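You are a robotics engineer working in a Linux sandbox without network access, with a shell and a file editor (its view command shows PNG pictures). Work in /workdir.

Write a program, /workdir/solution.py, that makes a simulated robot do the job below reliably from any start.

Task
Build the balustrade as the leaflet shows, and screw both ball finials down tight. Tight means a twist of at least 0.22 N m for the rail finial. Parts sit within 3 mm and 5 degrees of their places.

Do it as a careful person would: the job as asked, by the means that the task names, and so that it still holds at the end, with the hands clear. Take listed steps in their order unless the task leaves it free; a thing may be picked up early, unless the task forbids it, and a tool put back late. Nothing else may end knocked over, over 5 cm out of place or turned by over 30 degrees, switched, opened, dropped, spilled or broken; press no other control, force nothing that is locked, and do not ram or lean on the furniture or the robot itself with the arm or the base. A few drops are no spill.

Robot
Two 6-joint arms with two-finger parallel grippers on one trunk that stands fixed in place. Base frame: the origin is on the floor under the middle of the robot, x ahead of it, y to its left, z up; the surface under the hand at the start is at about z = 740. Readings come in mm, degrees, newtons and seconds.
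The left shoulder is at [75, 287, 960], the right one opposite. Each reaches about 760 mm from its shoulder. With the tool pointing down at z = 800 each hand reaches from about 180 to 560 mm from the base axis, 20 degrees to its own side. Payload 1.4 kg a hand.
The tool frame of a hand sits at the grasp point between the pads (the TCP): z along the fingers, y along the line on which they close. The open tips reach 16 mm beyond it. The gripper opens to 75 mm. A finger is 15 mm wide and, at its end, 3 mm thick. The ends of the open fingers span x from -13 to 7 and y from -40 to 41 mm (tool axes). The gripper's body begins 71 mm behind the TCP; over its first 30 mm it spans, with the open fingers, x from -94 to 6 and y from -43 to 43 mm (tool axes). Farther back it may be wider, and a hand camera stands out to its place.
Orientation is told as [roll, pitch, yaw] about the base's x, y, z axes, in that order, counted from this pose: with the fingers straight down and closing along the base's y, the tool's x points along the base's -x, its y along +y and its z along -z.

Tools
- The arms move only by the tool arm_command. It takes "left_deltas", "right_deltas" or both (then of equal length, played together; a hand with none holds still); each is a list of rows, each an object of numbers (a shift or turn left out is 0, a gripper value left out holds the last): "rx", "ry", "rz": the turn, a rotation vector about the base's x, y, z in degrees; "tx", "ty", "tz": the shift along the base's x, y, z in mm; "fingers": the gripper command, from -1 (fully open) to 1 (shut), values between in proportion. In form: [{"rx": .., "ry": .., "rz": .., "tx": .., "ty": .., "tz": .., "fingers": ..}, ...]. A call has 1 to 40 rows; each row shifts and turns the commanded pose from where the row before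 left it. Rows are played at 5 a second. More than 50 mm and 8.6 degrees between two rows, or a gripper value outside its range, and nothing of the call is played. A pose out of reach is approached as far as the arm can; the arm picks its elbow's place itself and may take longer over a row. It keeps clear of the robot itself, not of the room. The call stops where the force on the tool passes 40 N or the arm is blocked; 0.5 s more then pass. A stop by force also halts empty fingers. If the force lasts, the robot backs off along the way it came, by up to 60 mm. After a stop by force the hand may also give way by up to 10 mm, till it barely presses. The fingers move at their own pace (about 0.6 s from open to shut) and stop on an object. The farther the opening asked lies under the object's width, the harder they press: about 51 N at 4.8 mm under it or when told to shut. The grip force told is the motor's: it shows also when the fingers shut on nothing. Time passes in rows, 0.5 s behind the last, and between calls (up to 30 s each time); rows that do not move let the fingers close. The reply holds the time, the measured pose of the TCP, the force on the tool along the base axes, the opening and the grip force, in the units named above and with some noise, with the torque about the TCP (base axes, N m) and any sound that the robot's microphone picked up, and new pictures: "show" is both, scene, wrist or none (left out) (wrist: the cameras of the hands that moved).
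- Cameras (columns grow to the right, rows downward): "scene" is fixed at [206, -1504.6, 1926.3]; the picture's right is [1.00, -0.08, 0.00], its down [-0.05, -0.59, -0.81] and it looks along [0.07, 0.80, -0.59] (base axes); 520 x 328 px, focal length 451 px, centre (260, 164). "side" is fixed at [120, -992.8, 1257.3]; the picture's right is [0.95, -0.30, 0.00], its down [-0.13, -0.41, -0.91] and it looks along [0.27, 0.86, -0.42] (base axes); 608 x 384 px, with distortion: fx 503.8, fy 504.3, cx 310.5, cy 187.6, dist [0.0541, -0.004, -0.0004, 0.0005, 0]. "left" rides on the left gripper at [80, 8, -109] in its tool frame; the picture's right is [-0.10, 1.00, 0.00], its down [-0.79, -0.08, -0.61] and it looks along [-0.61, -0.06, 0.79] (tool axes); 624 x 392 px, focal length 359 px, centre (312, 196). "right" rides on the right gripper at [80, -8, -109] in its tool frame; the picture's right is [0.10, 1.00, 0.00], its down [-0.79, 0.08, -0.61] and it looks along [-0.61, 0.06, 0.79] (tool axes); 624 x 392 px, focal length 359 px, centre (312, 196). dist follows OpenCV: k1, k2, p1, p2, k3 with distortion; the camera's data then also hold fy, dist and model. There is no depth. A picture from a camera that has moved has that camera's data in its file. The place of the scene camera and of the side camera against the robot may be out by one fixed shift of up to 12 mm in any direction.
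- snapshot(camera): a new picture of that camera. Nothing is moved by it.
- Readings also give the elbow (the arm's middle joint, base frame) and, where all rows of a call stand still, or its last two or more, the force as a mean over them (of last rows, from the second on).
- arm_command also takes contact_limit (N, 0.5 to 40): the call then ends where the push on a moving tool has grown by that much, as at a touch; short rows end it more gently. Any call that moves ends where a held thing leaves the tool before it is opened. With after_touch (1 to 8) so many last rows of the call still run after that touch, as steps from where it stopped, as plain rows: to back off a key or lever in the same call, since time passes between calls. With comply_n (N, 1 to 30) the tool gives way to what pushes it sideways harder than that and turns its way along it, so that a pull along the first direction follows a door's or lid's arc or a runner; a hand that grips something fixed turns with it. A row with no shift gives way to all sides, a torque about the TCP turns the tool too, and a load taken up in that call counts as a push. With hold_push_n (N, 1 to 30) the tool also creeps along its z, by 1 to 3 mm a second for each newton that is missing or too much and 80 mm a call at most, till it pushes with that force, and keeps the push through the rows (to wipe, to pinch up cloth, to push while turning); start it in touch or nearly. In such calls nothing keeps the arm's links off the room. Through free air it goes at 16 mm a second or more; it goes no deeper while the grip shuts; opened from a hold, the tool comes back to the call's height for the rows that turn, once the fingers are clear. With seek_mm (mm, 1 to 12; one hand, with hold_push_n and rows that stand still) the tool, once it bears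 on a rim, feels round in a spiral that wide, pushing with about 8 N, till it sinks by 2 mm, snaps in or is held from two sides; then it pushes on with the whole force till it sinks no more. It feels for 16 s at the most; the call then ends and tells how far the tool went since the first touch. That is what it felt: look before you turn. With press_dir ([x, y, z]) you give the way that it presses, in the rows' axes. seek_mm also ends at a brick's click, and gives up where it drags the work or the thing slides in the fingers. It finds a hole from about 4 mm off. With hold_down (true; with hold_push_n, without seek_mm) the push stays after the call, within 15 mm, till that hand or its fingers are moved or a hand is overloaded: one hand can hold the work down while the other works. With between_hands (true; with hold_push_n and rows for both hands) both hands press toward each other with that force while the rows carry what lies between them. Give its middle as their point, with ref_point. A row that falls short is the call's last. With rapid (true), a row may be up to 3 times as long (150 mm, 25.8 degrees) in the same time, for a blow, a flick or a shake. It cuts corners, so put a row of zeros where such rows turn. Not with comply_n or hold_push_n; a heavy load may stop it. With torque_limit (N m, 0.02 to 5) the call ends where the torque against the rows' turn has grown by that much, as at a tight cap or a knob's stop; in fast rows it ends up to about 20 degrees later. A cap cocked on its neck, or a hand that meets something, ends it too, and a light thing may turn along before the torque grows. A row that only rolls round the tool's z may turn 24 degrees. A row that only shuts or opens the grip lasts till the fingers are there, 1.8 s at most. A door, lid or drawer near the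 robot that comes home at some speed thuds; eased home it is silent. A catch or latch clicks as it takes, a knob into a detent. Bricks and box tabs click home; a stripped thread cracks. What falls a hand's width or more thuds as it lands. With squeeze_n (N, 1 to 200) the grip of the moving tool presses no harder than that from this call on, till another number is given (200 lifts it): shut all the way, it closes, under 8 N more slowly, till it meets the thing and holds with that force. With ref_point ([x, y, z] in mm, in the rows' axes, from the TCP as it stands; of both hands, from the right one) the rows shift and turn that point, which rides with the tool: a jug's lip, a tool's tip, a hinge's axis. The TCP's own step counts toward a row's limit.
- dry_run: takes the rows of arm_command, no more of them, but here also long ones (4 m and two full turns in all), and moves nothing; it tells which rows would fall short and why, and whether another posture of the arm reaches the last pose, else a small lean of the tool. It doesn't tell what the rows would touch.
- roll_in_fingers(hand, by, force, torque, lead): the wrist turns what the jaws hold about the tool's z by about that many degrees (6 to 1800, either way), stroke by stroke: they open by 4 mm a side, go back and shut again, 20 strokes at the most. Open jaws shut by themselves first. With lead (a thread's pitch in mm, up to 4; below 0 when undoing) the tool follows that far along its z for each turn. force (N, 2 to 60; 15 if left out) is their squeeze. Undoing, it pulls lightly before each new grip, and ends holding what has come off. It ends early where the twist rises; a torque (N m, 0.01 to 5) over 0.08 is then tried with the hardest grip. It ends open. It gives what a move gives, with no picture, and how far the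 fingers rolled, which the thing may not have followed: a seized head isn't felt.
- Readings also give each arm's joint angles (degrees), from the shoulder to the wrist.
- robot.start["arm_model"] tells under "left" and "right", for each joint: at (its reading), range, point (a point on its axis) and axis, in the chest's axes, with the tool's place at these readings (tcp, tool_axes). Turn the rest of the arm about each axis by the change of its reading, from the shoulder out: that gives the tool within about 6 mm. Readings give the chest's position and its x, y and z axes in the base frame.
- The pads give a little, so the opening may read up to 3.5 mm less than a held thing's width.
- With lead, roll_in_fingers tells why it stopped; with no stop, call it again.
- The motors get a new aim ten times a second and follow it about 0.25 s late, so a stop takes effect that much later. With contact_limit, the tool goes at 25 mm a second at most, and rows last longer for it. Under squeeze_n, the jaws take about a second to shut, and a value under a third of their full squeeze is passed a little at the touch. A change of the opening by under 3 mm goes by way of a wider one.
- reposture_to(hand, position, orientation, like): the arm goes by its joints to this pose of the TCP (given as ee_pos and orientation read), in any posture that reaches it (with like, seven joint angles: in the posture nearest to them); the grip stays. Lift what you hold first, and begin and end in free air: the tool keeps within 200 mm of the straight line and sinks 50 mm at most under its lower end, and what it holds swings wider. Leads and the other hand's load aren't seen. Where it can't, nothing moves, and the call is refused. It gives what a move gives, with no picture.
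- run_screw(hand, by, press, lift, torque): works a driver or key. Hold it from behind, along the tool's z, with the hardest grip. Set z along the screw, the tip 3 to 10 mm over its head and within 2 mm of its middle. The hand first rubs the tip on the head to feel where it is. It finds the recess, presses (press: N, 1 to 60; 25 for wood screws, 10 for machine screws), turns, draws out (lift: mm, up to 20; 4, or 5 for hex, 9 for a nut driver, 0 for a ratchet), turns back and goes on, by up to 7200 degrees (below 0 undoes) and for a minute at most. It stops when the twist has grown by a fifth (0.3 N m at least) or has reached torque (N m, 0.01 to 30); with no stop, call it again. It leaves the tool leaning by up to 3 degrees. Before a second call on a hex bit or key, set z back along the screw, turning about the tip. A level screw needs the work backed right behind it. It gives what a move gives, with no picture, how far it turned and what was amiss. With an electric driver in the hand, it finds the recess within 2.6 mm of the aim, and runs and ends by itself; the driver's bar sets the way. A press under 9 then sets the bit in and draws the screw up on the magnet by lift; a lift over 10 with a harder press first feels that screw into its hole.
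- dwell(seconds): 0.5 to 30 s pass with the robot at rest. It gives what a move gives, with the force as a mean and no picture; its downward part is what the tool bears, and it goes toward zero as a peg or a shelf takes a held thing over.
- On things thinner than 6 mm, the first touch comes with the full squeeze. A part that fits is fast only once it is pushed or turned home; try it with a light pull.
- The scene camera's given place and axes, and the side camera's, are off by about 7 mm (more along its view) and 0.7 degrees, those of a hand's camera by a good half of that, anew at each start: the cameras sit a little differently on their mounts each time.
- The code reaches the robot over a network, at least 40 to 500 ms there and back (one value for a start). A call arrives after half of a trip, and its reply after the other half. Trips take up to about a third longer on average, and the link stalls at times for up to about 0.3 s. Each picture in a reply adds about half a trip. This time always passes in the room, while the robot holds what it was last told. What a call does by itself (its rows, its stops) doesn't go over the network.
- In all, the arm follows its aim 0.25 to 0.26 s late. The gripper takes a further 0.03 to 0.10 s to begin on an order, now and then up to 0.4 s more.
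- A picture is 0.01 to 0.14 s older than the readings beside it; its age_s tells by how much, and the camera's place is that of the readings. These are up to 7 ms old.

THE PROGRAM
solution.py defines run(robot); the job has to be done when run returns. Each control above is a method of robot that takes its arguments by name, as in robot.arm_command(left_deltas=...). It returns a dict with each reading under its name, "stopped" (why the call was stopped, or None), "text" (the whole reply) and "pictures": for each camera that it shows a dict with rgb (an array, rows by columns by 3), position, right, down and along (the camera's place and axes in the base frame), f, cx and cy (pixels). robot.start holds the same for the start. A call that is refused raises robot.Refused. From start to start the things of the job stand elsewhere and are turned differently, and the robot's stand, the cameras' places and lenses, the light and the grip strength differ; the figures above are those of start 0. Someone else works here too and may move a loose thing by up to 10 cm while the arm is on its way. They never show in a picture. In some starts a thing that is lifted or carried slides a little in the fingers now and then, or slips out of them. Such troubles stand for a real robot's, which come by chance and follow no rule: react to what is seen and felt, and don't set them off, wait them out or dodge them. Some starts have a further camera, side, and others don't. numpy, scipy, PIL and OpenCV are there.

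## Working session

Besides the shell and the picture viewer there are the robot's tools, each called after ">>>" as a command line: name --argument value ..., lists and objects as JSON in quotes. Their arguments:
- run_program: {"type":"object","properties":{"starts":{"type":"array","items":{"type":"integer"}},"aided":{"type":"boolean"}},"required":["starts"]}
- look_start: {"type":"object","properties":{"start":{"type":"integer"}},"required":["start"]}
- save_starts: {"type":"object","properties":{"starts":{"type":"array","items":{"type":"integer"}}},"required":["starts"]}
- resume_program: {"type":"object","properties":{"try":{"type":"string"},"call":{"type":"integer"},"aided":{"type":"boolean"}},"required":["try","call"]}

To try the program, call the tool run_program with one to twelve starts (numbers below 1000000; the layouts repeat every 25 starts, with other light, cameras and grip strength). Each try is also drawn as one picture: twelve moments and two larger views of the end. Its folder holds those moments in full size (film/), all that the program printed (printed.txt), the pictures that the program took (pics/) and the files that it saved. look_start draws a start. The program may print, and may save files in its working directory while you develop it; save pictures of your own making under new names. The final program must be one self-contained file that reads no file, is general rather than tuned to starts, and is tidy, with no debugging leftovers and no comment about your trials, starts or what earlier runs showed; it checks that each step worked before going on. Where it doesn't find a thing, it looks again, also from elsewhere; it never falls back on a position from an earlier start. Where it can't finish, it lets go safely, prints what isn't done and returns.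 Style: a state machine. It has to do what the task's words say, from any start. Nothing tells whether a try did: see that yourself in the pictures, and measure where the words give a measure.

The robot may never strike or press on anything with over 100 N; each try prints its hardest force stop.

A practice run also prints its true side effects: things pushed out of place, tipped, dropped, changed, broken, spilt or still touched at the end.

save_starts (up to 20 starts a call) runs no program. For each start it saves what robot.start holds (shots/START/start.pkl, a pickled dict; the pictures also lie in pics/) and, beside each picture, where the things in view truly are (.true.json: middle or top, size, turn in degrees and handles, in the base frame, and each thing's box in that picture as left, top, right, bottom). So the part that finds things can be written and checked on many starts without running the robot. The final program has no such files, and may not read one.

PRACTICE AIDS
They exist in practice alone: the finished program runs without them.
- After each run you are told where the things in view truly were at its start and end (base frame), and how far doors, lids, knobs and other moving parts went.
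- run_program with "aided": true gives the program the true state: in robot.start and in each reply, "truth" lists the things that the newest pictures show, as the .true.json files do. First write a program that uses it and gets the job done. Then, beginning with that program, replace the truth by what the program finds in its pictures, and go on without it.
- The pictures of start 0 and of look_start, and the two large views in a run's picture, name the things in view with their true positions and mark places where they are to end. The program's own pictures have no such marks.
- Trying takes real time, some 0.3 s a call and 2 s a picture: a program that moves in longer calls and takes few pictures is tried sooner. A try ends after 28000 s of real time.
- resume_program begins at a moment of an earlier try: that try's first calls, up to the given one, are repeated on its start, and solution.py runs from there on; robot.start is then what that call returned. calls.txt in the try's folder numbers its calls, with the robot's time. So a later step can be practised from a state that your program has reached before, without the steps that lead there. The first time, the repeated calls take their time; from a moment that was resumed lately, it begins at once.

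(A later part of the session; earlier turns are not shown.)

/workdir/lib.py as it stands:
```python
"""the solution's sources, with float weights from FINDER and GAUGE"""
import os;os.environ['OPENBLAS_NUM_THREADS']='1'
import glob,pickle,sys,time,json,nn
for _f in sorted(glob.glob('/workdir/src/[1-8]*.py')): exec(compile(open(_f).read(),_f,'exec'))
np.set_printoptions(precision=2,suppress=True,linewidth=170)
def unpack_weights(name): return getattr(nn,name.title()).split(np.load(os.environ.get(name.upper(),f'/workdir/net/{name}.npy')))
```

```bash
cd /workdir && cat src/85_job.py src/78_hands.py
```

```text
# ---------------------------------------------------------------- the state machine

class State(Enum):
    SURVEY = auto()
    TAKE_STOCK = auto()
    SEARCH = auto()
    PLACE_BASE = auto()
    CHOOSE = auto()
    PICK = auto()
    SET_DOWN = auto()
    FIT = auto()
    CHECK = auto()
    TIGHTEN = auto()
    RECOVER = auto()
    FINISH = auto()
    DONE = auto()


class Job:
    """Each state is the method of its name, and returns the next state."""

    PATIENCE = 60       # changes of state allowed between two finished seats
    MOST_PULLS = 20

    def __init__(self, robot):
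        self.robot, self.arms = robot, [Arm(robot, name) for name in SIDES]
        self.arms[0].other, self.arms[1].other = self.arms[1], self.arms[0]
        self.scene = Scene(self.arms)
        self.planner, self.towing, self.lookout = Planner(self.scene), Towing(self.scene), Lookout(self.scene)
        self.hands = Hands(self.scene, self.planner, self.lookout)
        self.state, self.patience = State.SURVEY, self.PATIENCE
        self.seat = self.move = None
        self.confirmed = None                           # the marks of the part that has just had a close look
        self.hint = np.array([350.0, 0, TABLE_Z])       # where to begin looking for what is missing
        self.searches = self.pulls = self.attempts = 0

    def advance(self):
        try:
            self.state = getattr(self, self.state.name.lower())()
        except (Trouble, self.robot.Refused) as trouble:
            print(f"Trouble: {trouble}.")
            self.state = State.RECOVER
        self.patience -= 1
        if self.patience < 0 and self.state is not State.DONE:
            self.state = State.FINISH

    def survey(self):
        for arm in self.arms:
            arm.anchor()
        self.lookout.survey()
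        return State.TAKE_STOCK

    def take_stock(self):
        scene = self.scene
        if not scene.base:
            return State.SEARCH
        for seat in scene.open_seats():
            if seat.tried and scene.is_in(seat):
                self.fill(seat)
        self.seat = next((seat for seat in scene.seats if seat.filled and not seat.finished), None)
        if self.seat:
            return State.TIGHTEN
        if not scene.open_seats():
            return State.FINISH
        if not scene.loose(scene.next_seat().kind) or (scene.missing() and self.searches < 6):
            return State.SEARCH
        awkward = self.towing.awkwardness(scene.base.pose[None])[0] > 0
        return State.PLACE_BASE if awkward and self.pulls < self.MOST_PULLS else State.CHOOSE

    def search(self):
        self.searches += 1
        self.patience += 1.5
        if not self.lookout.search(self.hint):
            self.scene.floor.searched[:] = False
            self.patience -= 20
        self.scene.fit_furniture()
        return State.TAKE_STOCK

    def place_base(self):
        self.pulls += 1
        self.hands.look_at_base(1)
        pull, blockers = self.towing.next_pull()
        self.patience = self.PATIENCE
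        if blockers:
            self.move = self.planner.removal(blockers[0], self.scene.base.footing())
            return State.PICK
        if not pull:
            return State.CHOOSE if self.scene.loose(self.scene.next_seat().kind) else State.SEARCH
        self.hands.tow(*pull)
        return State.TAKE_STOCK

    def choose(self):
        """Takes a close look at the next part, and then plans its move."""
        self.seat = self.scene.next_seat()
        for part in self.scene.loose(self.seat.kind):
            if set(part.marks) == self.confirmed:
                self.move = self.planner.route(part, self.seat)
                return State.PICK
        self.confirm(self.planner.part_for(self.seat))
        return State.TAKE_STOCK

    def confirm(self, part):
        """Looks whether a part is where it was, and from lower down as well if it has a right way up."""
        chart, before = self.scene.chart, self.scene.chart.pictures
        for mark, slope in product(part.marks, (65,) if part.shape.reversible or part.kind == "rail" else (35, 65)):
            if mark in chart.marks:
                self.lookout.inspect(chart.value(mark), slope)
        unseen = [mark for mark in part.marks if mark.seen <= before]
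        for mark in unseen:
            chart.distrust(mark, 1.0)
            self.lose_track(part.centre)
        if part.kind == "rail":
            self.scene.fit_furniture()
        self.confirmed = None if unseen else set(part.marks)

    def pick(self):
        if set(self.move.part.marks) != self.confirmed:
            self.confirm(self.move.part)
        if not self.confirmed:
            return State.TAKE_STOCK
        self.confirmed, self.attempts = None, 0
        self.hands.pick(self.move)
        return State.SET_DOWN if self.move.rest else State.FIT

    def set_down(self):
        self.confirm(self.hands.set_down(self.move))
        return State.TAKE_STOCK

    def fit(self):
        self.attempts += 1
        way = self.planner.way_in(self.move.arm, self.seat)
        if way is None or self.attempts > 5:
            self.move.arm.shunned.append(self.move.arm.build.solve(*hand_pose(self.move.part, self.move.grip)))
            return State.SET_DOWN
        return State.CHECK if self.hands.fit(self.move.arm, self.seat, *way, helped=self.attempts > 1) else State.FIT

    def look_at(self, seat):
        """Whether new pictures, from up to four sides, show the seat's part in its place."""
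        scene, before = self.scene, self.scene.chart.pictures
        for slope in (35, 55, 35, 65):
            for _, point, _ in scene.base.seated(seat).landmarks()[:1 + (seat.kind == "rail")]:
                self.lookout.inspect(point, slope, across=scene.base.axes[:, 0])
            if scene.is_in(seat, before):
                return True
        return False

    def fill(self, seat):
        seat.filled, self.patience = True, self.PATIENCE
        print(f"Step {seat.step}: the {seat.kind} is in place.")

    def check(self):
        if not self.look_at(self.seat):
            self.hands.look_at_base(10)
            raise Trouble(f"the {self.seat.kind} is not seen to be in its seat")
        self.fill(self.seat)
        return State.TAKE_STOCK

    def tighten(self):
        if not self.scene.occupant(self.seat):
            self.look_at(self.seat)
        finial = self.scene.occupant(self.seat)
        if not finial:
            self.seat.filled = False
            raise Trouble("the finial is not on its stud")
        tight = self.hands.tighten(self.seat, finial)
        if not (self.look_at(self.seat) and tight):
            raise Trouble("the finial is not tight yet")
        self.seat.tight, self.patience = True, self.PATIENCE
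        print(f"Step {self.seat.step}: the finial is tight.")
        return State.TAKE_STOCK

    def lose_track(self, place):
        self.hint, self.searches = place, 0
        self.scene.floor.searched[:] = False

    def recover(self):
        self.confirmed = None
        self.scene.fit_furniture()
        mishaps = []
        for arm in (arm for arm in self.arms if not is_parked(arm)):
            if arm.held and not width_fits(arm.held.kind, arm.grip(SHUT)):
                self.lose_track(arm.pose()[0])
                self.scene.let_go(arm)
                arm.halted = True
            if arm.halted:
                mishaps.append(arm.pose()[0])
            arm.halted = False
            self.hands.withdraw(arm)
        for place in mishaps:
            self.lookout.overlook(place)
        if any(arm.held for arm in self.arms):
            return State.SET_DOWN if self.move.rest else State.FIT
        return State.TAKE_STOCK

    def finish(self):
        for arm in (arm for arm in self.arms if not is_parked(arm)):
            with suppress(Trouble, self.robot.Refused):
                self.hands.withdraw(arm)
                if arm.held:
                    self.hands.set_down(self.move)
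                self.lookout.park(arm)
        for seat in self.scene.seats:
            if not seat.finished:
                print(f"Not done: step {seat.step}, the {seat.kind} is not {'tight' if seat.filled else 'in place'}.")
        return State.DONE


def run(robot):
    job = Job(robot)
    while job.state is not State.DONE:
        job.advance()
# ---------------------------------------------------------------- handling parts

FULL_SQUEEZE, LIGHT_SQUEEZE = 200, 15
FOOT_FRICTION, HARDEST_PULL = 5.0, 20.0
TIGHT_ENOUGH = 0.32     # N m over the arm's own friction


def width_fits(kind, gap):
    return 0.7 * 2 * SHAPES[kind].radius - 3 < gap < 2 * SHAPES[kind].radius + 5


class Hands:
    """The skills; each raises Trouble where what it sees or feels is not as it should be."""

    def __init__(self, scene, planner, lookout):
        self.scene, self.planner, self.lookout = scene, planner, lookout

    def come_over(self, arm, place, axes, **options):
        self.lookout.engage(arm).travel(arm.build.solve(place, axes), self.scene.solids(), rest=1, **options)

    def pick(self, move):
        arm, scene, kind = move.arm, self.scene, move.part.kind
        place, axes = hand_pose(move.part, move.grip)
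        out = way_out(move.part, place, axes, move.rise)
        self.come_over(arm, place + out, axes, gap=move.part.opening, squeeze_n=FULL_SQUEEZE)
        view = self.lookout.look(arm)
        part = scene.refreshed(move.part)
        if not scene.fresh(part.marks) and view.bare_at(part.centre):
            raise Trouble(f"the {kind} is gone")
        if norm(part.centre - move.part.centre) > 6:
            raise Trouble(f"the {kind} has been moved")
        place, axes = hand_pose(part, move.grip)
        arm.slide(place + 20 * unit(out))
        if norm(arm.settle(place, axes, 20 * unit(out), 1.2)) > 5:
            arm.note_halt()
            raise Trouble(f"the fingers do not get round the {kind}")
        if not width_fits(kind, arm.grip(SHUT)):
            raise Trouble(f"the fingers have not closed on the {kind}")
        scene.take_up(arm, part)
        arm.weight = part.shape.weight
        arm.slide(place + move.rise * unit(out), step=10, rest=1)

    def study_load(self, arm, helped, spots=()):
        """Finds how the part sits in the fingers, with the other hand's camera if need be."""
        scene, marks = self.scene, arm.held.marks[arm.held.kind == "rod":]
        before = scene.chart.pictures
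        for sliding in (1, 8, 8, 8) if arm.held.kind in LONG_KINDS else (1, 8):
            scene.allow_sliding(arm, sliding)
            sight = self.lookout.look(arm).camera()[1][:, 2]
            if helped or not scene.fresh(marks):
                for spot in spots or [scene.chart.place(mark) for mark in marks]:
                    with suppress(NoWay):
                        self.lookout.inspect(spot, 45 if arm.held.kind == "rail" else 28, across=sight)
            if min(mark.seen for mark in marks) > before:
                break
        self.lookout.engage(arm)
        if not width_fits(arm.held.kind, arm.gap):
            raise Trouble(f"the {arm.held.kind} has left the fingers")
        held = arm.held = scene.refreshed(arm.held)
        if held.kind in ROUND_KINDS:
            axis = unit(marks[0].axis() * [1, 0, 1])
            axis *= np.sign(axis @ held.axes[:, 2]) if held.shape.reversible else 1
            if angle_between(axis, held.axes[:, 2]) > 18:
                held.axes = np.c_[np.cross(EY, axis), EY, axis]

    def release(self, arm, lands, height):
        """Lets go without strain in the arm, and rises off the part, at least as if to lift it to this height."""
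        place, axes = arm.pose()
        out = way_out(lands, place, axes, height - (place + axes @ arm.held.centre)[2])
        lands = self.scene.let_go(arm, lands)
        arm.relax(fingers=fingers_for(lands.opening), rest=3)
        arm.slide(arm.aimed_pose()[0] + out, step=15)
        return lands

    def set_down(self, move):
        """Sets the held part on the bench, and returns it as it should lie there."""
        arm = move.arm
        for _ in range(3):
            rest, drop = self.planner.way_down(move)
            place, planned = hand_pose(rest, arm.held)
            self.come_over(arm, place + LIFT * UP, planned)
            self.study_load(arm, False)
            place, axes = hand_pose(rest, arm.held)
            if norm(turn_vector(axes @ planned.T)) < 6:
                break
        arm.settle(place + (drop + 8) * UP, axes, 20 * UP, 2.0, tries=2)
        arm.slide(place + (drop or -1.5) * UP, step=3, rest=1)
        return self.release(arm, rest, rest.centre[2] + LIFT)

    def fit(self, arm, seat, turned, drop, helped):
        """Puts the held part in its seat, letting go `drop` over it. False if the way in has to be planned anew."""
        scene = self.scene

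        def pose(height):
            return hand_pose(scene.on_line(seat, height).turned(turned), arm.held)

        planned, before, seat.tried = pose(seat.hover), scene.chart.pictures, True
        self.come_over(arm, *planned)
        scene.loosen_base(0.5)
        ends = (-POST_X, POST_X) if seat.kind == "rail" else (seat.x,)
        self.study_load(arm, helped or seat.kind in LONG_KINDS, [scene.base.point(x, seat.top + 20) for x in ends])
        if max(mark.seen for mark in scene.base_marks()) <= before:
            self.look_at_base(25)
            self.lookout.engage(arm)
        place, axes = pose(seat.hover)
        if norm(place - planned[0]) > 6 or norm(turn_vector(axes @ planned[1].T)) > 4:
            return False
        arm.settle(*pose(seat.entry + 4), 15 * UP, 0.8, tries=5)
        if seat.kind == "finial":
            self.start_thread(arm, *pose(seat.entry - 5))
        elif not self.lower(arm, pose, seat.entry - 10, seat.z + (drop or -1.5)):
            arm.relax()
            arm.slide(*pose(seat.hover), step=10)
            scene.loosen_base(1.5)
            raise Trouble(f"the {seat.kind} does not go in")
        self.release(arm, scene.on_line(seat, seat.z + THREAD_LENGTH * (seat.kind == "finial")), TABLE_Z + seat.hover)
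        scene.loosen_base(1.0)
        return True

    def look_at_base(self, doubt):
        """Finds the base again, wherever near its old place it now stands."""
        scene, chart = self.scene, self.scene.chart
        scene.loosen_base(doubt)
        try:
            for _ in range(6):
                self.lookout.inspect(scene.base.point(0, 110), 45, (300, 360), scene.base.axes[:, 0])
                if scene.base_shown() > 1:
                    return
                chart.seeking_base = True
            raise Trouble("the base is not to be seen")
        finally:
            chart.seeking_base = False
            chart.drop(*chart.of(*BASE_KINDS))

    def lower(self, arm, pose, first, last):
        """Goes down by stages, working the part loose where it catches. False if it does not get well in."""
        for stage, height in enumerate(np.linspace(first, last, 2 + int((first - last) / 25))):
            place, axes = pose(height)
            arm.slide(place, axes, step=8 if stage else 3.5, push=-0.5 * UP, rest=1)
            for radius in (2, 3.5, 5, None):
                if arm.pose()[0][2] < place[2] + 4:
                    break
                if radius is None:
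                    return arm.pose()[0][2] < pose(first - 6)[0][2]
                self.wiggle(arm, place, axes, radius)
        return True

    @staticmethod
    def wiggle(arm, place, axes, radius):
        angles = np.arange(0, 450, 30)
        swell = np.minimum(1, np.minimum(angles + 30, angles[-1] - angles) / 60)[:, None]
        twists = about(2, 0.3 * radius * swell[:, 0] * np.sin(np.radians(2 * angles)))
        circle = place + radius * swell * about(2, angles)[:, :, 0]
        arm.follow(arm.build.solve(circle, twists @ axes), push=-0.8 * radius * UP, rest=1)

    def start_thread(self, arm, place, axes):
        """Sets a finial on its stud, works it in and gives it a first turn."""
        centre, twists = place + axes @ arm.held.centre, about(2, -np.arange(4, 73, 4))
        with suppress(Stopped):
            arm.slide(place, axes, step=3, rest=1)
            self.wiggle(arm, place, axes, 2.5)
            arm.follow(arm.build.solve(centre + twists @ (place - centre), twists @ axes), push=-0.5 * UP, rest=1)

    def tighten(self, seat, finial):
        """Turns a finial down stroke by stroke until it stops. True once it has then stood up to a slow, firm twist."""
        lowest, gap = self.scene.base.point(seat.x, seat.z + finial.shape.holds[0]), finial.opening
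        ball = lowest + max(finial.centre[2] - TABLE_Z - seat.z, 0) * UP
        arm, lean, azimuths = self.planner.orbit(lowest, gap)
        axes = tool_axes(azimuths, lean)
        places = -axes @ [-2, 0, 3]
        self.come_over(arm, ball + places[0] + LIFT * UP, axes[0], gap=gap, squeeze_n=FULL_SQUEEZE)
        arm.settle(ball + places[0], axes[0], 20 * UP)
        idle = arm.follow(arm.build.solve(ball + places, axes)[1:], rest=2)[arm.name + "_moment"][2]
        turned, seated, tight = 0.0, False, False
        while not tight and turned < 1.6 * 360 * THREAD_LENGTH / THREAD_PITCH:
            arc = arm.build.solve(ball + places, axes)
            arm.follow(arc[np.abs(arc - arm.goal).max(1).argmin()::-1])
            if not width_fits("finial", arm.grip(SHUT)):
                raise Trouble("the fingers have not closed on the finial")
            if seated:
                twist = arm.follow(np.linspace(arc[0], arc[2], 8), rest=2)[arm.name + "_moment"][2] - idle
                seated, tight = False, twist > TIGHT_ENOUGH
            else:
                seated = self.resists(arm, arc[1:], idle)
            arm.relax(fingers=fingers_for(gap), rest=3)
            turned += azimuths[0] - azimuths[-1]
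            ball[2] = max(lowest[2], ball[2] - THREAD_PITCH * (azimuths[0] - azimuths[-1]) / 360)
        arm.slide(arm.aimed_pose()[0] + LIFT * UP)
        self.scene.marked(self.scene.on_line(seat, seat.z), None, 4.0, 0.5)
        self.scene.chart.drop(*finial.marks)
        return tight

    @staticmethod
    def resists(arm, arc, idle):
        try:
            return arm.follow(arc, rest=2, torque_limit=TIGHT_ENOUGH)[arm.name + "_moment"][2] - idle > TIGHT_ENOUGH
        except Stopped:
            return True

    def tow(self, arm, start, axes, end, pull):
        """Pulls the base by a post, held so lightly that it can turn in the fingers."""
        scene = self.scene
        self.come_over(arm, start + 110 * UP, axes, gap=50, squeeze_n=LIGHT_SQUEEZE)
        arm.slide(start + 20 * UP)
        arm.settle(start, axes, 20 * UP, 1.5, tries=3)
        if not 17 < arm.grip(SHUT) < 27:
            raise Trouble("the fingers have not closed on the post")
        way, extra = unit(np.r_[pull, 0]), np.zeros(3)
        try:
            for share in np.r_[np.linspace(0, 1, 2 + int(norm(pull) / 30))[1:], 1, 1, 1, 1]:
                goal, beam = start + share * np.r_[pull, 0], Base(towed(scene.base.pose, end, share * pull)).axes[:, 0]
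                push = FOOT_FRICTION * (way + np.tanh(1.5 * way @ beam) * beam) + extra
                arm.slide(goal, step=6, push=push, rest=2)
                miss = (goal - arm.pose()[0])[:2]
                extra[:2] += 0.8 * np.linalg.solve(arm.compliance()[:2, :2] + np.eye(2), miss)
                if norm(push) > HARDEST_PULL or (share == 1 and norm(miss) < 5):
                    break
            arm.relax(rest=1)
        finally:
            scene.move_base(towed(scene.base.pose, end, (arm.pose()[0] - start)[:2]))
        arm.open_to(50)
        arm.slide(arm.aimed_pose()[0] + 110 * UP)
        self.look_at_base(8)
        scene.fit_furniture()

    def withdraw(self, arm):
        """Opens an empty hand, and rises until hand and load are clear. A part stuck on the base is left there."""
        if not arm.held:
            arm.relax(fingers=fingers_for(arm.gap + 12), rest=3)
        for _ in range(9):
            (place, axes), height = arm.aimed_pose(), arm.pose()[0][2]
            higher = arm.build.solve(place + 25 * UP, axes)
            if joint_room(higher) < 0:
                break
            joints = np.array([arm.goal, higher])
            (room, room_higher), (play, play_higher) = arm.room(joints, self.scene.solids()), arm.room(joints, [])
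            if play_higher < min(play, 10) or (room > 20 and (room_higher < 20 or height > TABLE_Z + STUD_TOP)):
                break
            arm.slide(place + 25 * UP, rest=1)
            if arm.held and self.scene.on_axis(place + axes @ arm.held.centre) and arm.pose()[0][2] < height + 8:
                self.scene.let_go(arm)
                return self.withdraw(arm)
```

```bash
cd /workdir && cat src/70_planner.py src/40_parts.py
```

```text
# ---------------------------------------------------------------- choosing grips and stances

PAD_SPOTS = ((-2, 1, 0.0), (0.5, 6.5, 0.3), (3, 11, 0.8))   # where on the pads a part may be held (x, z), and the cost
LIFT = 45.0                                                 # the hand comes and goes straight down and up by this much
RELAY_COST = 3.0


@dataclass
class Grips:
    """Ways to hold a kind of part: its middle and its axes in tool axes, and what each way costs."""
    centres: np.ndarray
    axes: np.ndarray
    costs: np.ndarray

    @staticmethod
    def all_for(kind):
        shape = SHAPES[kind]
        leans = np.arange(-85, 86, 5) if shape.reversible or kind == "rail" else np.arange(-175, 181, 5)
        ways = [(tool_axes(0, lean).T, hold, pad) for lean in leans for hold in shape.holds
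                for pad in PAD_SPOTS[:3 if shape.height < 40 or abs(lean) > 30 else 1]]
        return Grips(np.array([[x, 0, z] - hold * axes[:, 2] for axes, hold, (x, z, _) in ways]),
                     np.array([axes for axes, _, _ in ways]), np.array([pad[2] for _, _, pad in ways]))

    @staticmethod
    def only(held):
        return Grips(held.centre[None], held.axes[None], np.zeros(1))


def hand_pose(part, held):
    """Where the tool is when the part that it holds in this way is at this pose."""
    axes = part.axes @ held.axes.T
    return part.centre - axes @ held.centre, axes


def way_out(part, places, axes, rise=LIFT):
    """The shift that takes open fingers up and off a part, square to the line on which they close."""
    solid, closing = part.solid(), axes[..., 1]
    top = part.centre[2] + np.abs(solid.axes[2]) @ solid.half
    return unit(UP - closing[..., 2:] * closing) * np.maximum(rise, top + 28 - places[..., 2:])


@dataclass
class Stances:
    """For each arm and grip, the best way to hold a part at one pose."""
    part: Part
    costs: np.ndarray
    turns: np.ndarray       # of the part about its bore, or end over end
    drops: np.ndarray       # how far over the pose the hand has to let go


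@dataclass
class Move:
    """Which arm takes a part and how, and where it sets it down unless it goes to its seat."""
    arm: Arm
    part: Part
    grip: Part
    rise: float
    rest: Part = None


class Planner:
    def __init__(self, scene):
        self.scene, self.arms = scene, scene.arms

    @staticmethod
    def strain(arm, places, axes, gap, floors, things, margin=0):
        """How awkward each pose of the tool is; infinite where it cannot be taken."""
        joints, costs = arm.build.solve(places, axes), np.full(len(places), np.inf)
        room, least = joint_room(joints), 0.3 if arm.held else 2     # a grip that has been taken has to do
        ok = np.flatnonzero(room > 2 + least)
        balls = arm.build.balls(joints[ok], gap)
        balls[:, 2 * len(FINGER_BALLS):, 3] += 3
        clear = np.min([clearance(balls, floors, 14) + 1.8, clearance(balls, things, 15 + margin) - margin,
                        arm.room_from_robot(joints[ok], balls, gap)], 0)
        stretch = np.maximum(-35 - joints[ok, 2], 0) / 15 + np.maximum(-60 - arm.build.side * joints[ok, 0], 0) / 4
        tightness = 5 / np.maximum(clear - 1, least) + 4 / (room[ok] - 2)
        costs[ok] = np.where(clear > 1 + least, tightness + stretch + arm.aversion(joints[ok]), np.inf)
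        return costs

    def stances(self, part, grips, things, rise=LIFT, drops=(0,), wanted=True, step=12, sweep=1, tips=(0,)):
        """Tries the hand all round the part, tipped by each of `tips`, with room to turn back by `sweep` steps."""
        azimuths = np.arange(0, 360, 180 if part.kind == "rail" else step)
        turns = (about(2, azimuths)[:, None] @ about(1, tips)).reshape(-1, 3, 3)
        if part.shape.reversible:
            turns = np.concatenate([turns, turns @ about(0, 180)])
        axes = (part.axes @ turns)[:, None] @ inverse(grips.axes)
        upright = np.minimum(np.abs(np.r_[turns[:, :, 2] @ part.axes[2], part.axes[2, 2]]), 1)
        depths = part.shape.height / 2 * upright + part.shape.radius * np.sqrt(1 - upright ** 2)
        raised = np.maximum(depths[:-1] - depths[-1], 0)
        places, floors = part.centre + raised[:, None, None] * UP - apply(axes, grips.centres), self.scene.floors()
        outside, gap = places + way_out(part, places, axes, rise), part.opening
        costs, heights = np.full((2, 2) + axes.shape[:2], np.inf)
        for arm, cost, height, live in zip(self.arms, costs, heights, np.broadcast_to(wanted, (2, len(grips.costs)))):
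            live = live & (axes[..., 2, 2] < -0.25) & (norm(part.centre[:2] - arm.build.root[:2]) < 740)
            above = np.full(live.shape, np.inf)
            above[live] = self.strain(arm, outside[live], axes[live], gap, floors, things, 5)
            for drop in drops:
                live = np.isfinite(above) & np.isinf(cost)
                below = self.strain(arm, places[live] + drop * UP, axes[live], gap, floors, things)
                cost[live], height[live] = np.maximum(above[live], below) + drop / 40, drop
        costs = np.max([np.roll(costs, shift, 1) for shift in range(sweep)], 0) + 3 * norm(turns[:, None, :2, 2])
        heights += raised[:, None]
        best = costs.argmin(1)
        return Stances(part, costs.min(1), turns[best], np.take_along_axis(heights, best[:, None], 1)[:, 0])

    def rise_from(self, part):
        """How far a part has to go up to be free."""
        if not self.scene.on_axis(part.centre):
            return LIFT
        return max(LIFT, TABLE_Z + self.scene.open_seats(part.kind)[0].hover - part.centre[2])

    def picking(self, part, grips):
        own = part.solid().shrunk((Part.play - part.play) / 2)
        return self.stances(part, grips, self.scene.things(part.marks) + [own], self.rise_from(part))

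    def fitting(self, seat, grips, wanted=True):
        part = self.scene.base.seated(seat)
        drops = [drop for drop in (0, 6, 15, 30, 45, 60, 75) if drop == 0 or seat.z + drop < seat.entry - 14]
        if seat.kind in ("rod", "rail", "finial"):
            drops = drops[:1]
        occupant = self.scene.occupant(seat)
        things = self.scene.things(occupant.marks if occupant else ()) + [part.solid()]
        sweep = 7 if seat.kind == "finial" else 1
        return self.stances(part, grips, things, seat.hover - seat.z, drops, wanted, sweep=sweep)

    def rests(self, kind, lying, without=()):
        """Poses, spread over the bare bench, in which a part could be set down."""
        things, shape = self.scene.things(without), SHAPES[kind]
        spots = self.scene.floor.bare_spots()
        spots = spots[(reach_to(spots).min(1) < 560) & (reach_to(spots).min(1) > 230) & self.scene.on_bench(spots)]
        around = np.c_[spots + 30 * UP, np.full(len(spots), 25)][:, None]
        room = clearance(around, things + self.scene.base.footing() + ROBOT_BODY, 90)
        ranks, chosen = room - 0.25 * np.maximum(reach_to(spots).max(1) - 480, 0), []
        ranks[room < 20] = -np.inf
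        while len(chosen) < (5 if lying else 14) and np.isfinite(ranks).any():
            chosen.append(spots[ranks.argmax()])
            ranks[norm(spots - chosen[-1]) < (130 if lying else 75)] = -np.inf
        if not lying:
            return [Part(kind, spot + shape.height / 2 * UP, np.eye(3)) for spot in chosen]
        tip, height = shape.lying
        parts = [Part(kind, spot + height * UP, about(2, yaw) @ about(1, tip)) for spot in chosen
                 for yaw in np.arange(0, 180 if shape.reversible or kind == "rail" else 360, 45)]
        return [part for part in parts if clearance(part.balls(), things) > 12 and self.scene.on_bench(part.balls()).all()
                and clearance(part.balls() + [0, 0, 4, 0], self.scene.floors()) > 0]

    def resting(self, rests, grips, without=(), tipped=False, **options):
        """The stances at each of these rests; a part that is set down `tipped` falls into place by itself."""
        things, stances = self.scene.things(without), []
        for rest in rests:
            leeway = tipped * (min(rest.shape.leeway, 15) if rest.tilt > 50 else rest.shape.leeway)
            stances.append(self.stances(rest, grips, things + [rest.solid()], step=20,
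                                        tips=np.unique(leeway * np.linspace(-1, 1, 3 + 2 * (leeway > 20))), **options))
        return stances

    @staticmethod
    def cheapest(start, ends, grips):
        """The least cost from a start to one of the ends, given with their onward costs: cost, end, arm and grip."""
        if not ends:
            return np.inf, None, 0, 0
        totals = np.array([start.costs + end.costs + grips.costs + onward for end, onward in ends])
        end, arm, grip = np.unravel_index(totals.argmin(), totals.shape)
        return totals.min(), ends[end][0], arm, grip

    def move(self, start, grips, arm, grip, rest):
        return Move(self.arms[arm], start.part.turned(start.turns[arm, grip]),
                    Part(start.part.kind, grips.centres[grip], grips.axes[grip]), self.rise_from(start.part), rest)

    def route(self, part, seat):
        """The next move on a part's best way to its seat, by way of rests where one grip cannot do it."""
        grips, long = Grips.all_for(part.kind), part.kind in LONG_KINDS
        start = self.picking(part, grips)
        ready = long or part.tilt < 1
        if ready:
            cost, _, *how = self.cheapest(start, [(self.fitting(seat, grips, np.isfinite(start.costs)), 0)], grips)
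            if cost < 6:
                return self.move(start, grips, *how, None)
        if np.isfinite(start.costs).any():
            finish, relays = self.fitting(seat, grips), []
            for lying in sorted({long, True}):
                rests = self.rests(part.kind, lying, part.marks)
                takes = self.resting(rests, grips, part.marks)
                puts = takes if ready else self.resting(rests, grips, part.marks, tipped=True)
                for _ in range(2):
                    onward = relays + [(finish, 0)] * (long or not lying)
                    relays = relays + [(put, self.cheapest(take, onward, grips)[0] + RELAY_COST)
                                       for take, put in zip(takes, puts)]
                    cost, end, *how = self.cheapest(start, relays + [(finish, 0)] * int(ready), grips)
                    if np.isfinite(cost):
                        return self.move(start, grips, *how, None if end is finish else end.part)
        return self.freeing(part)

    def freeing(self, part):
        """A move for a part that is hard to get at: a neighbour is taken away, or it is gripped tightly or askew."""
        grips, ranked = Grips.all_for(part.kind), []
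        for other in (other for kind in SHAPES for other in self.scene.loose(kind) if other.marks != part.marks):
            distance = clearance(other.balls(), [part.solid()], 200)
            if distance < 110:
                freed = self.stances(part, grips, self.scene.things(part.marks + other.marks) + [part.solid()])
                ranked.append((min(freed.costs.min(), 20) + distance / 50 + 2 * (other.kind in LONG_KINDS), other))
        for moved in [part, replace(part, play=7.0)] + [
                part.turned(about(2, azimuth) @ about(0, slant)) for slant in (10, -10, 15, -15, 20, -20, 25, -25)
                for azimuth in range(0, 180, 180 if part.kind == "rail" else 45)]:
            risk = 6 + (abs(moved.tilt - part.tilt) - moved.play) / 8
            ranked.append((self.picking(moved, grips).costs.min() + risk, moved))
        for cost, moved in sorted(ranked, key=lambda entry: entry[0]):
            with suppress(Trouble):
                if np.isfinite(cost) and moved.marks == part.marks:
                    return self.removal(moved, ROBOT_BODY, 60)
                if np.isfinite(cost):
                    return self.removal(moved, [part.solid()], 115)
        raise Trouble(f"there is no way to take the {part.kind} to its seat")

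    def removal(self, part, avoided, distance=150):
        grips = Grips.all_for(part.kind)
        start, long = self.picking(part, grips), part.kind in LONG_KINDS
        ends = [(rest, 2.0 * lying) for lying in {long, long or bool(part.tilt > 50)}
                for rest in self.resting(self.rests(part.kind, lying, part.marks), grips, part.marks,
                                         wanted=np.isfinite(start.costs), drops=(0, 3, 6))
                if clearance(rest.part.balls(), avoided, 200) > distance]
        cost, end, *how = self.cheapest(start, ends, grips)
        if np.isinf(cost):
            raise Trouble(f"the {part.kind} cannot be moved aside")
        return self.move(start, grips, *how, end.part)

    def with_held(self, arm):
        """The grip that an arm has, as the only one to be tried."""
        return Grips.only(arm.held), np.array([[each is arm] for each in self.arms])

    def way_in(self, arm, seat):
        """How to turn the held part for its seat, and how far over the seat to let go; None if it cannot be done."""
        stances, index = self.fitting(seat, *self.with_held(arm)), (self.arms.index(arm), 0)
        return (stances.turns[index], stances.drops[index]) if np.isfinite(stances.costs[index]) else None

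    def way_down(self, move):
        """Where to set the held part down, and how far over it to let go: as planned, elsewhere, or where it was."""
        arm, kind = move.arm, move.part.kind
        (grips, wanted), index = self.with_held(arm), (self.arms.index(arm), 0)
        planned = [move.rest] if move.rest else []
        for rests in (planned, self.rests(kind, kind in LONG_KINDS), self.rests(kind, True), [move.part]):
            best = min(self.resting(rests, grips, tipped=True, wanted=wanted, drops=(0, 3, 6, 12)),
                       key=lambda stances: stances.costs[index], default=None)
            if best and np.isfinite(best.costs[index]):
                return best.part.turned(best.turns[index]), best.drops[index]
        raise Trouble(f"there is no place to set the {kind} down")

    def part_for(self, seat):
        """The part that lies best for a seat, with the other seats of its kind in mind."""
        base, seats, parts = self.scene.base, self.scene.open_seats(seat.kind), self.scene.loose(seat.kind)
        far = [np.maximum(reach_to(points), 420) ** 2 for points in ([part.centre for part in parts],
                                                                     [base.point(each.x, 0) for each in seats])]
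        hanging = [[self.scene.on_axis(part.centre, [each.x]) for each in seats] for part in parts]
        pairs = linear_sum_assignment((far[0][:, None] + far[1]).min(2) * np.logical_not(hanging))
        return next((parts[i] for i, j in zip(*pairs) if seats[j] is seat), parts[0])

    def orbit(self, ball, gap):
        """The arm, lean and longest run of azimuths with which a hand can be turned round a ball."""
        floors, things, best = self.scene.floors(), self.scene.things(), (0, None, 0, ())
        for arm in self.arms:
            azimuths = heading(ball - arm.build.root) + np.arange(105, -106, -7)
            for lean in range(0, 61, 5):
                axes = tool_axes(azimuths, lean)
                costs = np.max([self.strain(arm, ball + rise * UP - axes @ [-2, 0, 3], axes, gap, floors, things)
                                for rise in (0, LIFT + 10)], 0)
                edges = np.flatnonzero(np.diff(np.r_[0, costs < 2.3, 0])).reshape(-1, 2)
                for first, last in edges:
                    merit = last - first - lean / 9 - 3 * costs[first:last].mean()
                    if last - first > 5 and (merit > best[0] or not best[1]):
                        best = merit, arm, lean, azimuths[first:last]
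        if not best[1]:
            raise Trouble("no hand can be turned round the finial")
        return best[1:]


# ---------------------------------------------------------------- the parts and their seats

@dataclass(frozen=True)
class Shape:
    count: int
    radius: float       # half the width at which it is gripped
    height: float
    holds: tuple        # heights over its middle at which the fingers may take it
    reversible: bool    # fits either way up
    weight: float       # N
    lying: tuple        # its tilt and the height of its middle when it is laid down; a cover falls upright from there
    leeway: float       # tilt from which it rights itself when it is let go


SHAPES = {
    "cover": Shape(2, 25.0, 18, (-0.5,), False, 0.5, (60, 26.5), 25),
    "rod": Shape(3, 6.0, 164, (-30, -15, 0, 20, 45), True, 0.5, (90, 6), 0),
    "sleeve": Shape(2, 11.5, 46, (0, 12), True, 0.3, (90, 11.5), 10),
    "cup": Shape(1, 19.0, 30, (-5, -2), False, 0.5, (107, 18), 30),
    "urn": Shape(1, 23.0, 62, (4.5,), False, 1.0, (83, 21.5), 10),
    "bead": Shape(2, 19.5, 33, (0,), True, 0.5, (90, 19.5), 12),
    "rail": Shape(1, 18.0, 18, (1, 4), False, 5.0, (0, 9), 0),
    "collar": Shape(2, 17.5, 12, (2.5,), True, 0.3, (90, 17.5), 30),
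    "finial": Shape(2, 17.7, 46, (5.3,), False, 0.8, (79, 17), 10),
}
ROUND_KINDS, LONG_KINDS = ("cover", "sleeve", "cup", "bead", "urn", "collar", "finial"), ("rod", "rail")
POST_X, HOLE_X, RAIL_LENGTH = 125.0, 60.0, 304.0
BEAM_TOP, ROD_TOP, SHOULDER, STUD_TOP = 40.0, 179.0, 170.0, 209.0    # over the table
THREAD_PITCH, THREAD_LENGTH = 1.25, 7.0
BASE_KINDS = ("hole", "shoulder", "stud")
BASE_FEATURES = ([("hole", np.array([x, 0, BEAM_TOP])) for x in (-HOLE_X, 0, HOLE_X)]
                 + [(kind, np.array([x, 0, z])) for kind, z in (("shoulder", SHOULDER - 3), ("stud", STUD_TOP))
                    for x in (-POST_X, POST_X)])


@dataclass(eq=False)
class Seat:
    """A part's place: how far along the base, and how high its middle, over the table."""
    step: int
    kind: str
    x: float
    z: float
    top: float              # the part has to come in from over this height
    tried: bool = False     # a part has been brought to it
    filled: bool = False
    tight: bool = False

    @property
    def finished(self):
        return self.filled and (self.tight or self.kind != "finial")

    @property
    def hover(self):
        """Height of the part's middle while it waits to go in."""
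        return self.top + SHAPES[self.kind].height / 2 + 22

    @property
    def entry(self):
        """Height of the part's middle as it meets the close fit."""
        return (SHOULDER if self.kind == "cover" else self.top) + SHAPES[self.kind].height / 2


def leaflet_seats():
    posts, outer = (-POST_X, POST_X), (-HOLE_X, HOLE_X)
    return ([Seat(2, "cover", x, 49, STUD_TOP) for x in posts]
            + [Seat(3, "rod", x, ROD_TOP - 82, BEAM_TOP) for x in (0, *outer)]
            + [Seat(4, "cup", 0, 55, ROD_TOP)] + [Seat(4, "sleeve", x, 63, ROD_TOP) for x in outer]
            + [Seat(5, "urn", 0, 101, ROD_TOP)] + [Seat(5, "bead", x, 102.5, ROD_TOP) for x in outer]
            + [Seat(6, "rail", 0, 179, STUD_TOP)]
            + [Seat(7, "collar", x, 194, STUD_TOP) for x in posts]
            + [Seat(8, "finial", x, 223, STUD_TOP) for x in posts])


@dataclass(eq=False)
class Part:
    """A part at a pose: z runs along its bore, and x along the rail."""
    kind: str
    centre: np.ndarray
    axes: np.ndarray
    marks: tuple = ()
    play: float = 15.0      # by how much the fingers open wider than it

    @property
    def shape(self):
        return SHAPES[self.kind]

    @property
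    def tilt(self):
        return angle_between(self.axes[:, 2], UP)

    @property
    def opening(self):
        return max(2 * self.shape.radius, 23) + self.play

    def turned(self, matrix):
        return replace(self, axes=self.axes @ matrix)

    def landmarks(self):
        """What the eye sees of it: kind, place and axis of each feature."""
        x, _, z = self.axes.T
        if self.kind == "rod":
            return [("tip", self.centre + end * self.shape.height / 2 * z, end * z) for end in (1, -1)]
        if self.kind == "rail":
            return [("eye", self.centre + end * POST_X * x + self.shape.height / 2 * z, -end * x) for end in (-1, 1)]
        return [(self.kind, self.centre, z)]

    def solid(self):
        shape = self.shape
        if self.kind == "rail":
            return Solid(self.centre, (RAIL_LENGTH / 2, shape.radius, shape.height / 2), 0, self.axes)
        return Solid(self.centre, (shape.radius, shape.radius, shape.height / 2), shape.radius, self.axes)

    def balls(self):
        """Balls that roughly fill it."""
        shape = self.shape
        if self.kind == "rail":
            inside, radius = [[x, y, 0] for x in np.linspace(-143, 143, 14) for y in (-9, 9)], 11
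        elif shape.height > 1.5 * shape.radius:
            radius, end = shape.radius, max(shape.height / 2 - shape.radius, 0)
            inside = np.outer(np.linspace(-end, end, 2 + int(end / 7)), UP)
        else:
            radius = shape.height / 2
            inside = about(2, np.arange(0, 360, 45)) @ [shape.radius - radius, 0, 0]
        return np.c_[self.centre + inside @ self.axes.T, np.full(len(inside), radius)]


@dataclass
class Base:
    """The balustrade's base, standing at x, y and turned by yaw."""
    pose: np.ndarray

    @property
    def axes(self):
        return about(2, self.pose[2])

    def point(self, x, z):
        return np.r_[self.pose[:2], TABLE_Z] + self.axes @ [x, 0, z]

    def seated(self, seat):
        return Part(seat.kind, self.point(seat.x, seat.z), self.axes)

    def footing(self):
        return ([Solid(self.point(0, 24), (158, 27, 16), 0, self.axes)]
                + [Solid(self.point(x, 4), (32, 65, 4), 0, self.axes) for x in (-POST_X, POST_X)])

    def posts(self):
        return [cylinder(self.point(x, top / 2), radius, top)
                for x in (-POST_X, POST_X) for radius, top in ((12, SHOULDER), (4.5, STUD_TOP))]
```

```bash
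cd /workdir && cat fake.py
```

```text
"""fake.py layouts... : the whole job on a toy robot with synthetic sightings"""
from lib import *
import label,copy,traceback
from scene import PROF
import lib;G=lib.__dict__;VERB=int(os.environ.get('V',0))
class Fake:
    class Refused(Exception): pass
    def __init__(s,n,seed=0):
        f=glob.glob(f'/workdir/lab/*_start{n%25}.an')[0];d=pickle.load(open(f,'rb'));s.Fu=label.static_world(d,n)[0];s.rng=np.random.default_rng(n)
        s.T=copy.deepcopy(pickle.load(open(f[:-2]+'fix','rb'))['things'][-1]);s.start=pickle.load(open(f'/workdir/shots/{n%25}/start.pkl','rb'))
        s.E=np.array(d['E']);s.B={h:Build(SIDES[h],np.r_[e,np.zeros(6)]) for h,e in zip(SIDES,s.E)}
        s.j={h:read_joints(s.start,h) for h in SIDES};s.cmd={h:s.j[h].copy() for h in SIDES};s.gap={h:75. for h in SIDES};s.held={h:None for h in SIDES};s.t=0;s.pics=0;s.notes=[];s.mz=0;s.worst={}
        for t in s.T:
            if 'axes' not in t: t['axes']=turn_onto(t['axis'])
        s.base=next(t for t in s.T if t['kind']=='base');s.b0=s.base['centre'].copy()
        s.furn=[x for k,v in s.Fu.items() if k!='bench' for x in furniture({'left':'board','right':'board'}.get(k,k),v+(about(2,v[2])@[-5,0,0] if k=='leaflet' else 0))]
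        s.furn=[replace(x,half=(x.half[0],212,x.half[2])) if x.half[1]==245 else x for x in s.furn]
        s.slip=float(os.environ.get('SLIP',0))
    def bp(s): return Base(np.r_[s.base['centre'][:2],heading(s.base['axes'][:,0])])
    def pose(s,h): return s.B[h].tool(s.j[h],np.clip((s.cmd[h]-s.j[h])/.5,-1,1))
    def reply(s,stopped=None):
        r=dict(stopped=stopped,text='',clock=s.t)
        for h,g in SIDES.items():
            a=s.j[h];r.update({h+'_joint angles':[-g*a[0],a[1],0,a[2]+90,a[3]+90,g*a[4]+90,g*a[5]],h+'_ee_pos':IDEAL[h].tool(a)[0],h+'_finger_gap':s.gap[h],h+'_moment':[0,0,s.mz],h+'_ft_force':[0,0,0]})
        return r
    def reposture_to(s,hand,**k): s.cmd[hand]=s.j[hand].copy();s.t+=1;return s.reply()
    def fingers(s,h,f):
        gap=(1-f)/2*75;p,A=s.pose(h);H=s.held[h]
        if H and gap>s.gap[h]+1:
            t=H[0];s.held[h]=None
            if t['kind']!='base' and not H[3]: s.land(t)
        elif H: return
        elif gap<s.gap[h]-1:
            for t in s.T:
                if t['kind']=='base':
                    for e in(-1,1):
                        q=s.bp().point(125*e,0)
                        if norm((q-p)[:2])<8 and p[2]<900 and gap<24: s.held[h]=(t,e,None,0);s.gap[h]=23;return
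                    continue
                P=Part(t['kind'],t['centre'],t['axes'])
                if P.solid().distance(p+np.outer([0,6,12],A[:,2])).min()<0 and gap<2*P.shape.radius:
                    c=(t['centre']-p)@A
                    if abs(c[1])>3: s.notes.append(f"off grip {t['kind']} {c.round(1)}")
                    a=A.T@t['axes'];a=turn_onto(EY*np.sign(a[1,1]),a[:,1])@a if t['kind']=='rail' else turn_onto(unit(a[:,2]*[1,0,1]),a[:,2])@a
                    s.held[h]=(t,c*[1,0,1],a,'turns' in t);s.gap[h]=2*P.shape.radius-1.5;return
        s.gap[h]=gap
    def land(s,t,scatter=0):
        k=t['kind'];B=s.bp();sh=SHAPES[k]
        for seat in leaflet_seats():
            e=(t['centre']-B.point(seat.x,seat.z))
            if seat.kind==k and norm(e[:2])<8 and e[2]+seat.z<seat.entry and angle_between(t['axes'][:,2]*(np.sign(t['axes'][2,2]) if sh.reversible else 1),UP)<10:
                s.notes.append(f'{k}:{norm(e[:2]):.1f}/{e[2]:.0f}');t['centre']=B.point(seat.x,seat.z+7*(k=='finial'));t['axes']=B.axes.copy();t['axis']=UP;t['seated']=1
                if k=='finial': t['turns']=0
                return
        if scatter: t['centre']=t['centre']+np.r_[s.rng.normal(0,30,2),0];t['axes']=about(2,s.rng.uniform(0,360))@about(1,0 if k=='rail' else 90 if k=='rod' else s.rng.choice([0,180]) if k in('cover','collar') else s.rng.choice([0,90,90,180]))
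        z=755 if any(f.distance(np.r_[t['centre'][:2],750])<0 for f in s.furn) else 740;up=abs(t['axes'][2,2])>.7
        up=up or k=='cover';a=np.radians(sh.lying[0])
        t['axes']=turn_onto(UP*np.sign(t['axes'][2,2]) if up else unit(t['axes'][:,2]*FLAT)*np.sin(a)+np.cos(a)*UP,t['axes'][:,2])@t['axes'];t['axis']=t['axes'][:,2];z+=sh.height/2 if up else sh.lying[1]
        s.notes.append(f"({'LOST' if scatter else 'rest'} {k} {'up' if up else 'lying'} {t['centre'][2]-z:.0f})");t['centre']=np.r_[t['centre'][:2],z]
    def arm_command(s,show='none',**k):
        h='left' if 'left_deltas' in k else 'right';s.mz=0;stop=None;J=[]
        for r in k[h+'_deltas']:
            d=np.array([r[x] for x in('tx','ty','tz')]);w=[r[x] for x in('rx','ry','rz')];assert norm(d)<=50 and norm(w)<=8.6,(d,w)
            if 'fingers' in r: s.fingers(h,r['fingers'])
            p0,A0=s.pose(h);p,A=IDEAL[h].tool(s.cmd[h]);s.cmd[h]=c=IDEAL[h].solve(p+d,turn(w)@A);assert np.isfinite(c).all()
            s.lifted=bool(s.held[h]) and s.held[h][0]['kind']=='rail' and (getattr(s,'lifted',0) or d[2]>2)
            b=IDEAL[h].burden(c);c=c-SAG[0]-SAG[1]*b-(IDEAL[h].jacobian(c)[2]*SHAPES[s.held[h][0]['kind']].weight/STIFFNESS if s.lifted else 0);f=FRICTION[0]+FRICTION[1]*abs(b);s.j[h]=np.clip(s.j[h],c-f,c+f);s.t+=.2;p,A=s.pose(h);H=s.held[h];J.append(s.j[h])
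            if H and H[0]['kind']=='base':
                q=towed(s.bp().pose,H[1],(p-p0)[:2]);s.base['centre'][:2]=q[:2];s.base['axes']=about(2,q[2])
            elif H and H[3]:
                t=H[0];t['turns']-=turn_vector(A@A0.T)[2]/360;t['centre'][2]=963+max(0,7-1.25*t['turns']);s.mz=.5*(t['turns']>5.6)
            elif H:
                t=H[0];t['centre'],t['axes']=p+A@H[1],A@H[2];t['axis']=t['axes'][:,2]
                if norm(d)>15 and s.rng.random()<s.slip: s.held[h]=None;s.gap[h]=0;s.land(t,1);stop='the held thing left the tool';break
        H=s.held[h];S=[TABLE]+s.furn+s.bp().footing()+s.bp().posts()+[Part(t['kind'],t['centre'],t['axes']).solid() for t in s.T if t['kind']!='base' and not(H and H[0] is t)]
        c=clearance(s.B[h].balls(np.array(J),s.gap[h]+4*bool(H)),S).min()
        if c<-1.5 and not(H and H[0]['kind'] in('base','rail')): s.notes.append(f'!TOUCH {s.job.state.name} {c:.0f}')
        s.t+=.8;r=s.reply(stop)
        if show!='none': s.pics+=1;s.t+=.5;r['pictures']={h:dict(rgb=np.zeros((392,624,3),'B'),f=359.4)};o='left' if h=='right' else 'right';s.shots=getattr(s,'shots',[])+[(r['pictures'][h]['rgb'],dict(h=h,oj=s.j[o],ogap=s.gap[o],gap=s.gap[h]),s.B[h].camera(s.j[h],np.clip((s.cmd[h]-s.j[h])/.5,-1,1)),copy.deepcopy(s.T))];s.shots=s.shots[-20:]
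        return r
def fake_read(self,view,up,expected=()):
    t0=time.process_time();_,v,(c,R),T=next(x for x in F.shots if x[0] is view.rgb);ids,M=label.render(v,c,R,F.E,F.Fu,T);area=np.bincount(ids.ravel(),minlength=128)[32:32+len(M)];ids=ids[::2,::2]
    view.surfaces=np.dstack([(ids==0)|(ids>127)|(ids==label.ANY)]+[ids==k for k in range(1,6)]+[(ids>5)&(ids<9)]).astype('f');out=[]
    for m,a in zip(M,area):
        k=label.CL[int(m[0])];p=m[1:4].astype(float);dist=norm(p);size=SPANS[k]/dist*180
        if view.shows(p,0) and size>4.5 and a>size**2*(.3 if k in('tip','stud') else .6): out.append(Sighting(k,unit(p+F.rng.normal(0,.3,3)),dist*np.exp(F.rng.normal(0,.015)),.02,unit(m[4:7]+F.rng.normal(0,.03,3)),.9,.9))
    F.render+=time.process_time()-t0;return out
Eye.read=fake_read
if __name__=='__main__':
  for n in map(int,sys.argv[1:]):
    F=Fake(n);F.render=0;G['RANDOM']=np.random.default_rng(n);t0=time.process_time();job=F.job=Job(F);G['print']=lambda *a,**k:F.notes.append('['+a[0][9:]+']') if a[0].startswith('Tro') else 0;import builtins;P=builtins.print
    try:
        while job.state is not State.DONE:
            st=job.state;t1=time.process_time()-F.render;k=len(F.notes);job.advance()
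            if st in(State.SEARCH,State.PLACE_BASE): F.notes.append(st.name[0])
            if st is State.CHOOSE and job.state is State.PICK: m=job.move;F.notes.append('%s%d'%(m.arm.name[0].upper(),round(np.degrees(np.arctan2(-m.grip.axes[0,2],-m.grip.axes[2,2])))))
            if sum(x[0]=='[' for x in F.notes)>int(os.environ.get('MAXT',2)): break
            if VERB: P('%5.0f'%F.t,st.name,'cpu %.1f'%(time.process_time()-F.render-t1),*F.notes[k:],flush=True)
    except Exception: traceback.print_exc()
    F.notes=[x for x in F.notes if not(':' in x and '[' not in x and float(x.split(':')[1].split('/')[0])<1.6 and abs(int(x.split('/')[1]))<20)]
    if os.environ.get('DUMP'): F.shots=0;pickle.dump((F,job),open('/tmp/job.pkl','wb'))
    P(n,'seated',sum('seated' in t for t in F.T),'t %.0f pics %d cpu %.0f'%(F.t,F.pics,time.process_time()-t0-F.render),'base',(F.base['centre']-F.b0)[:2].round(),*F.notes,flush=True)
```

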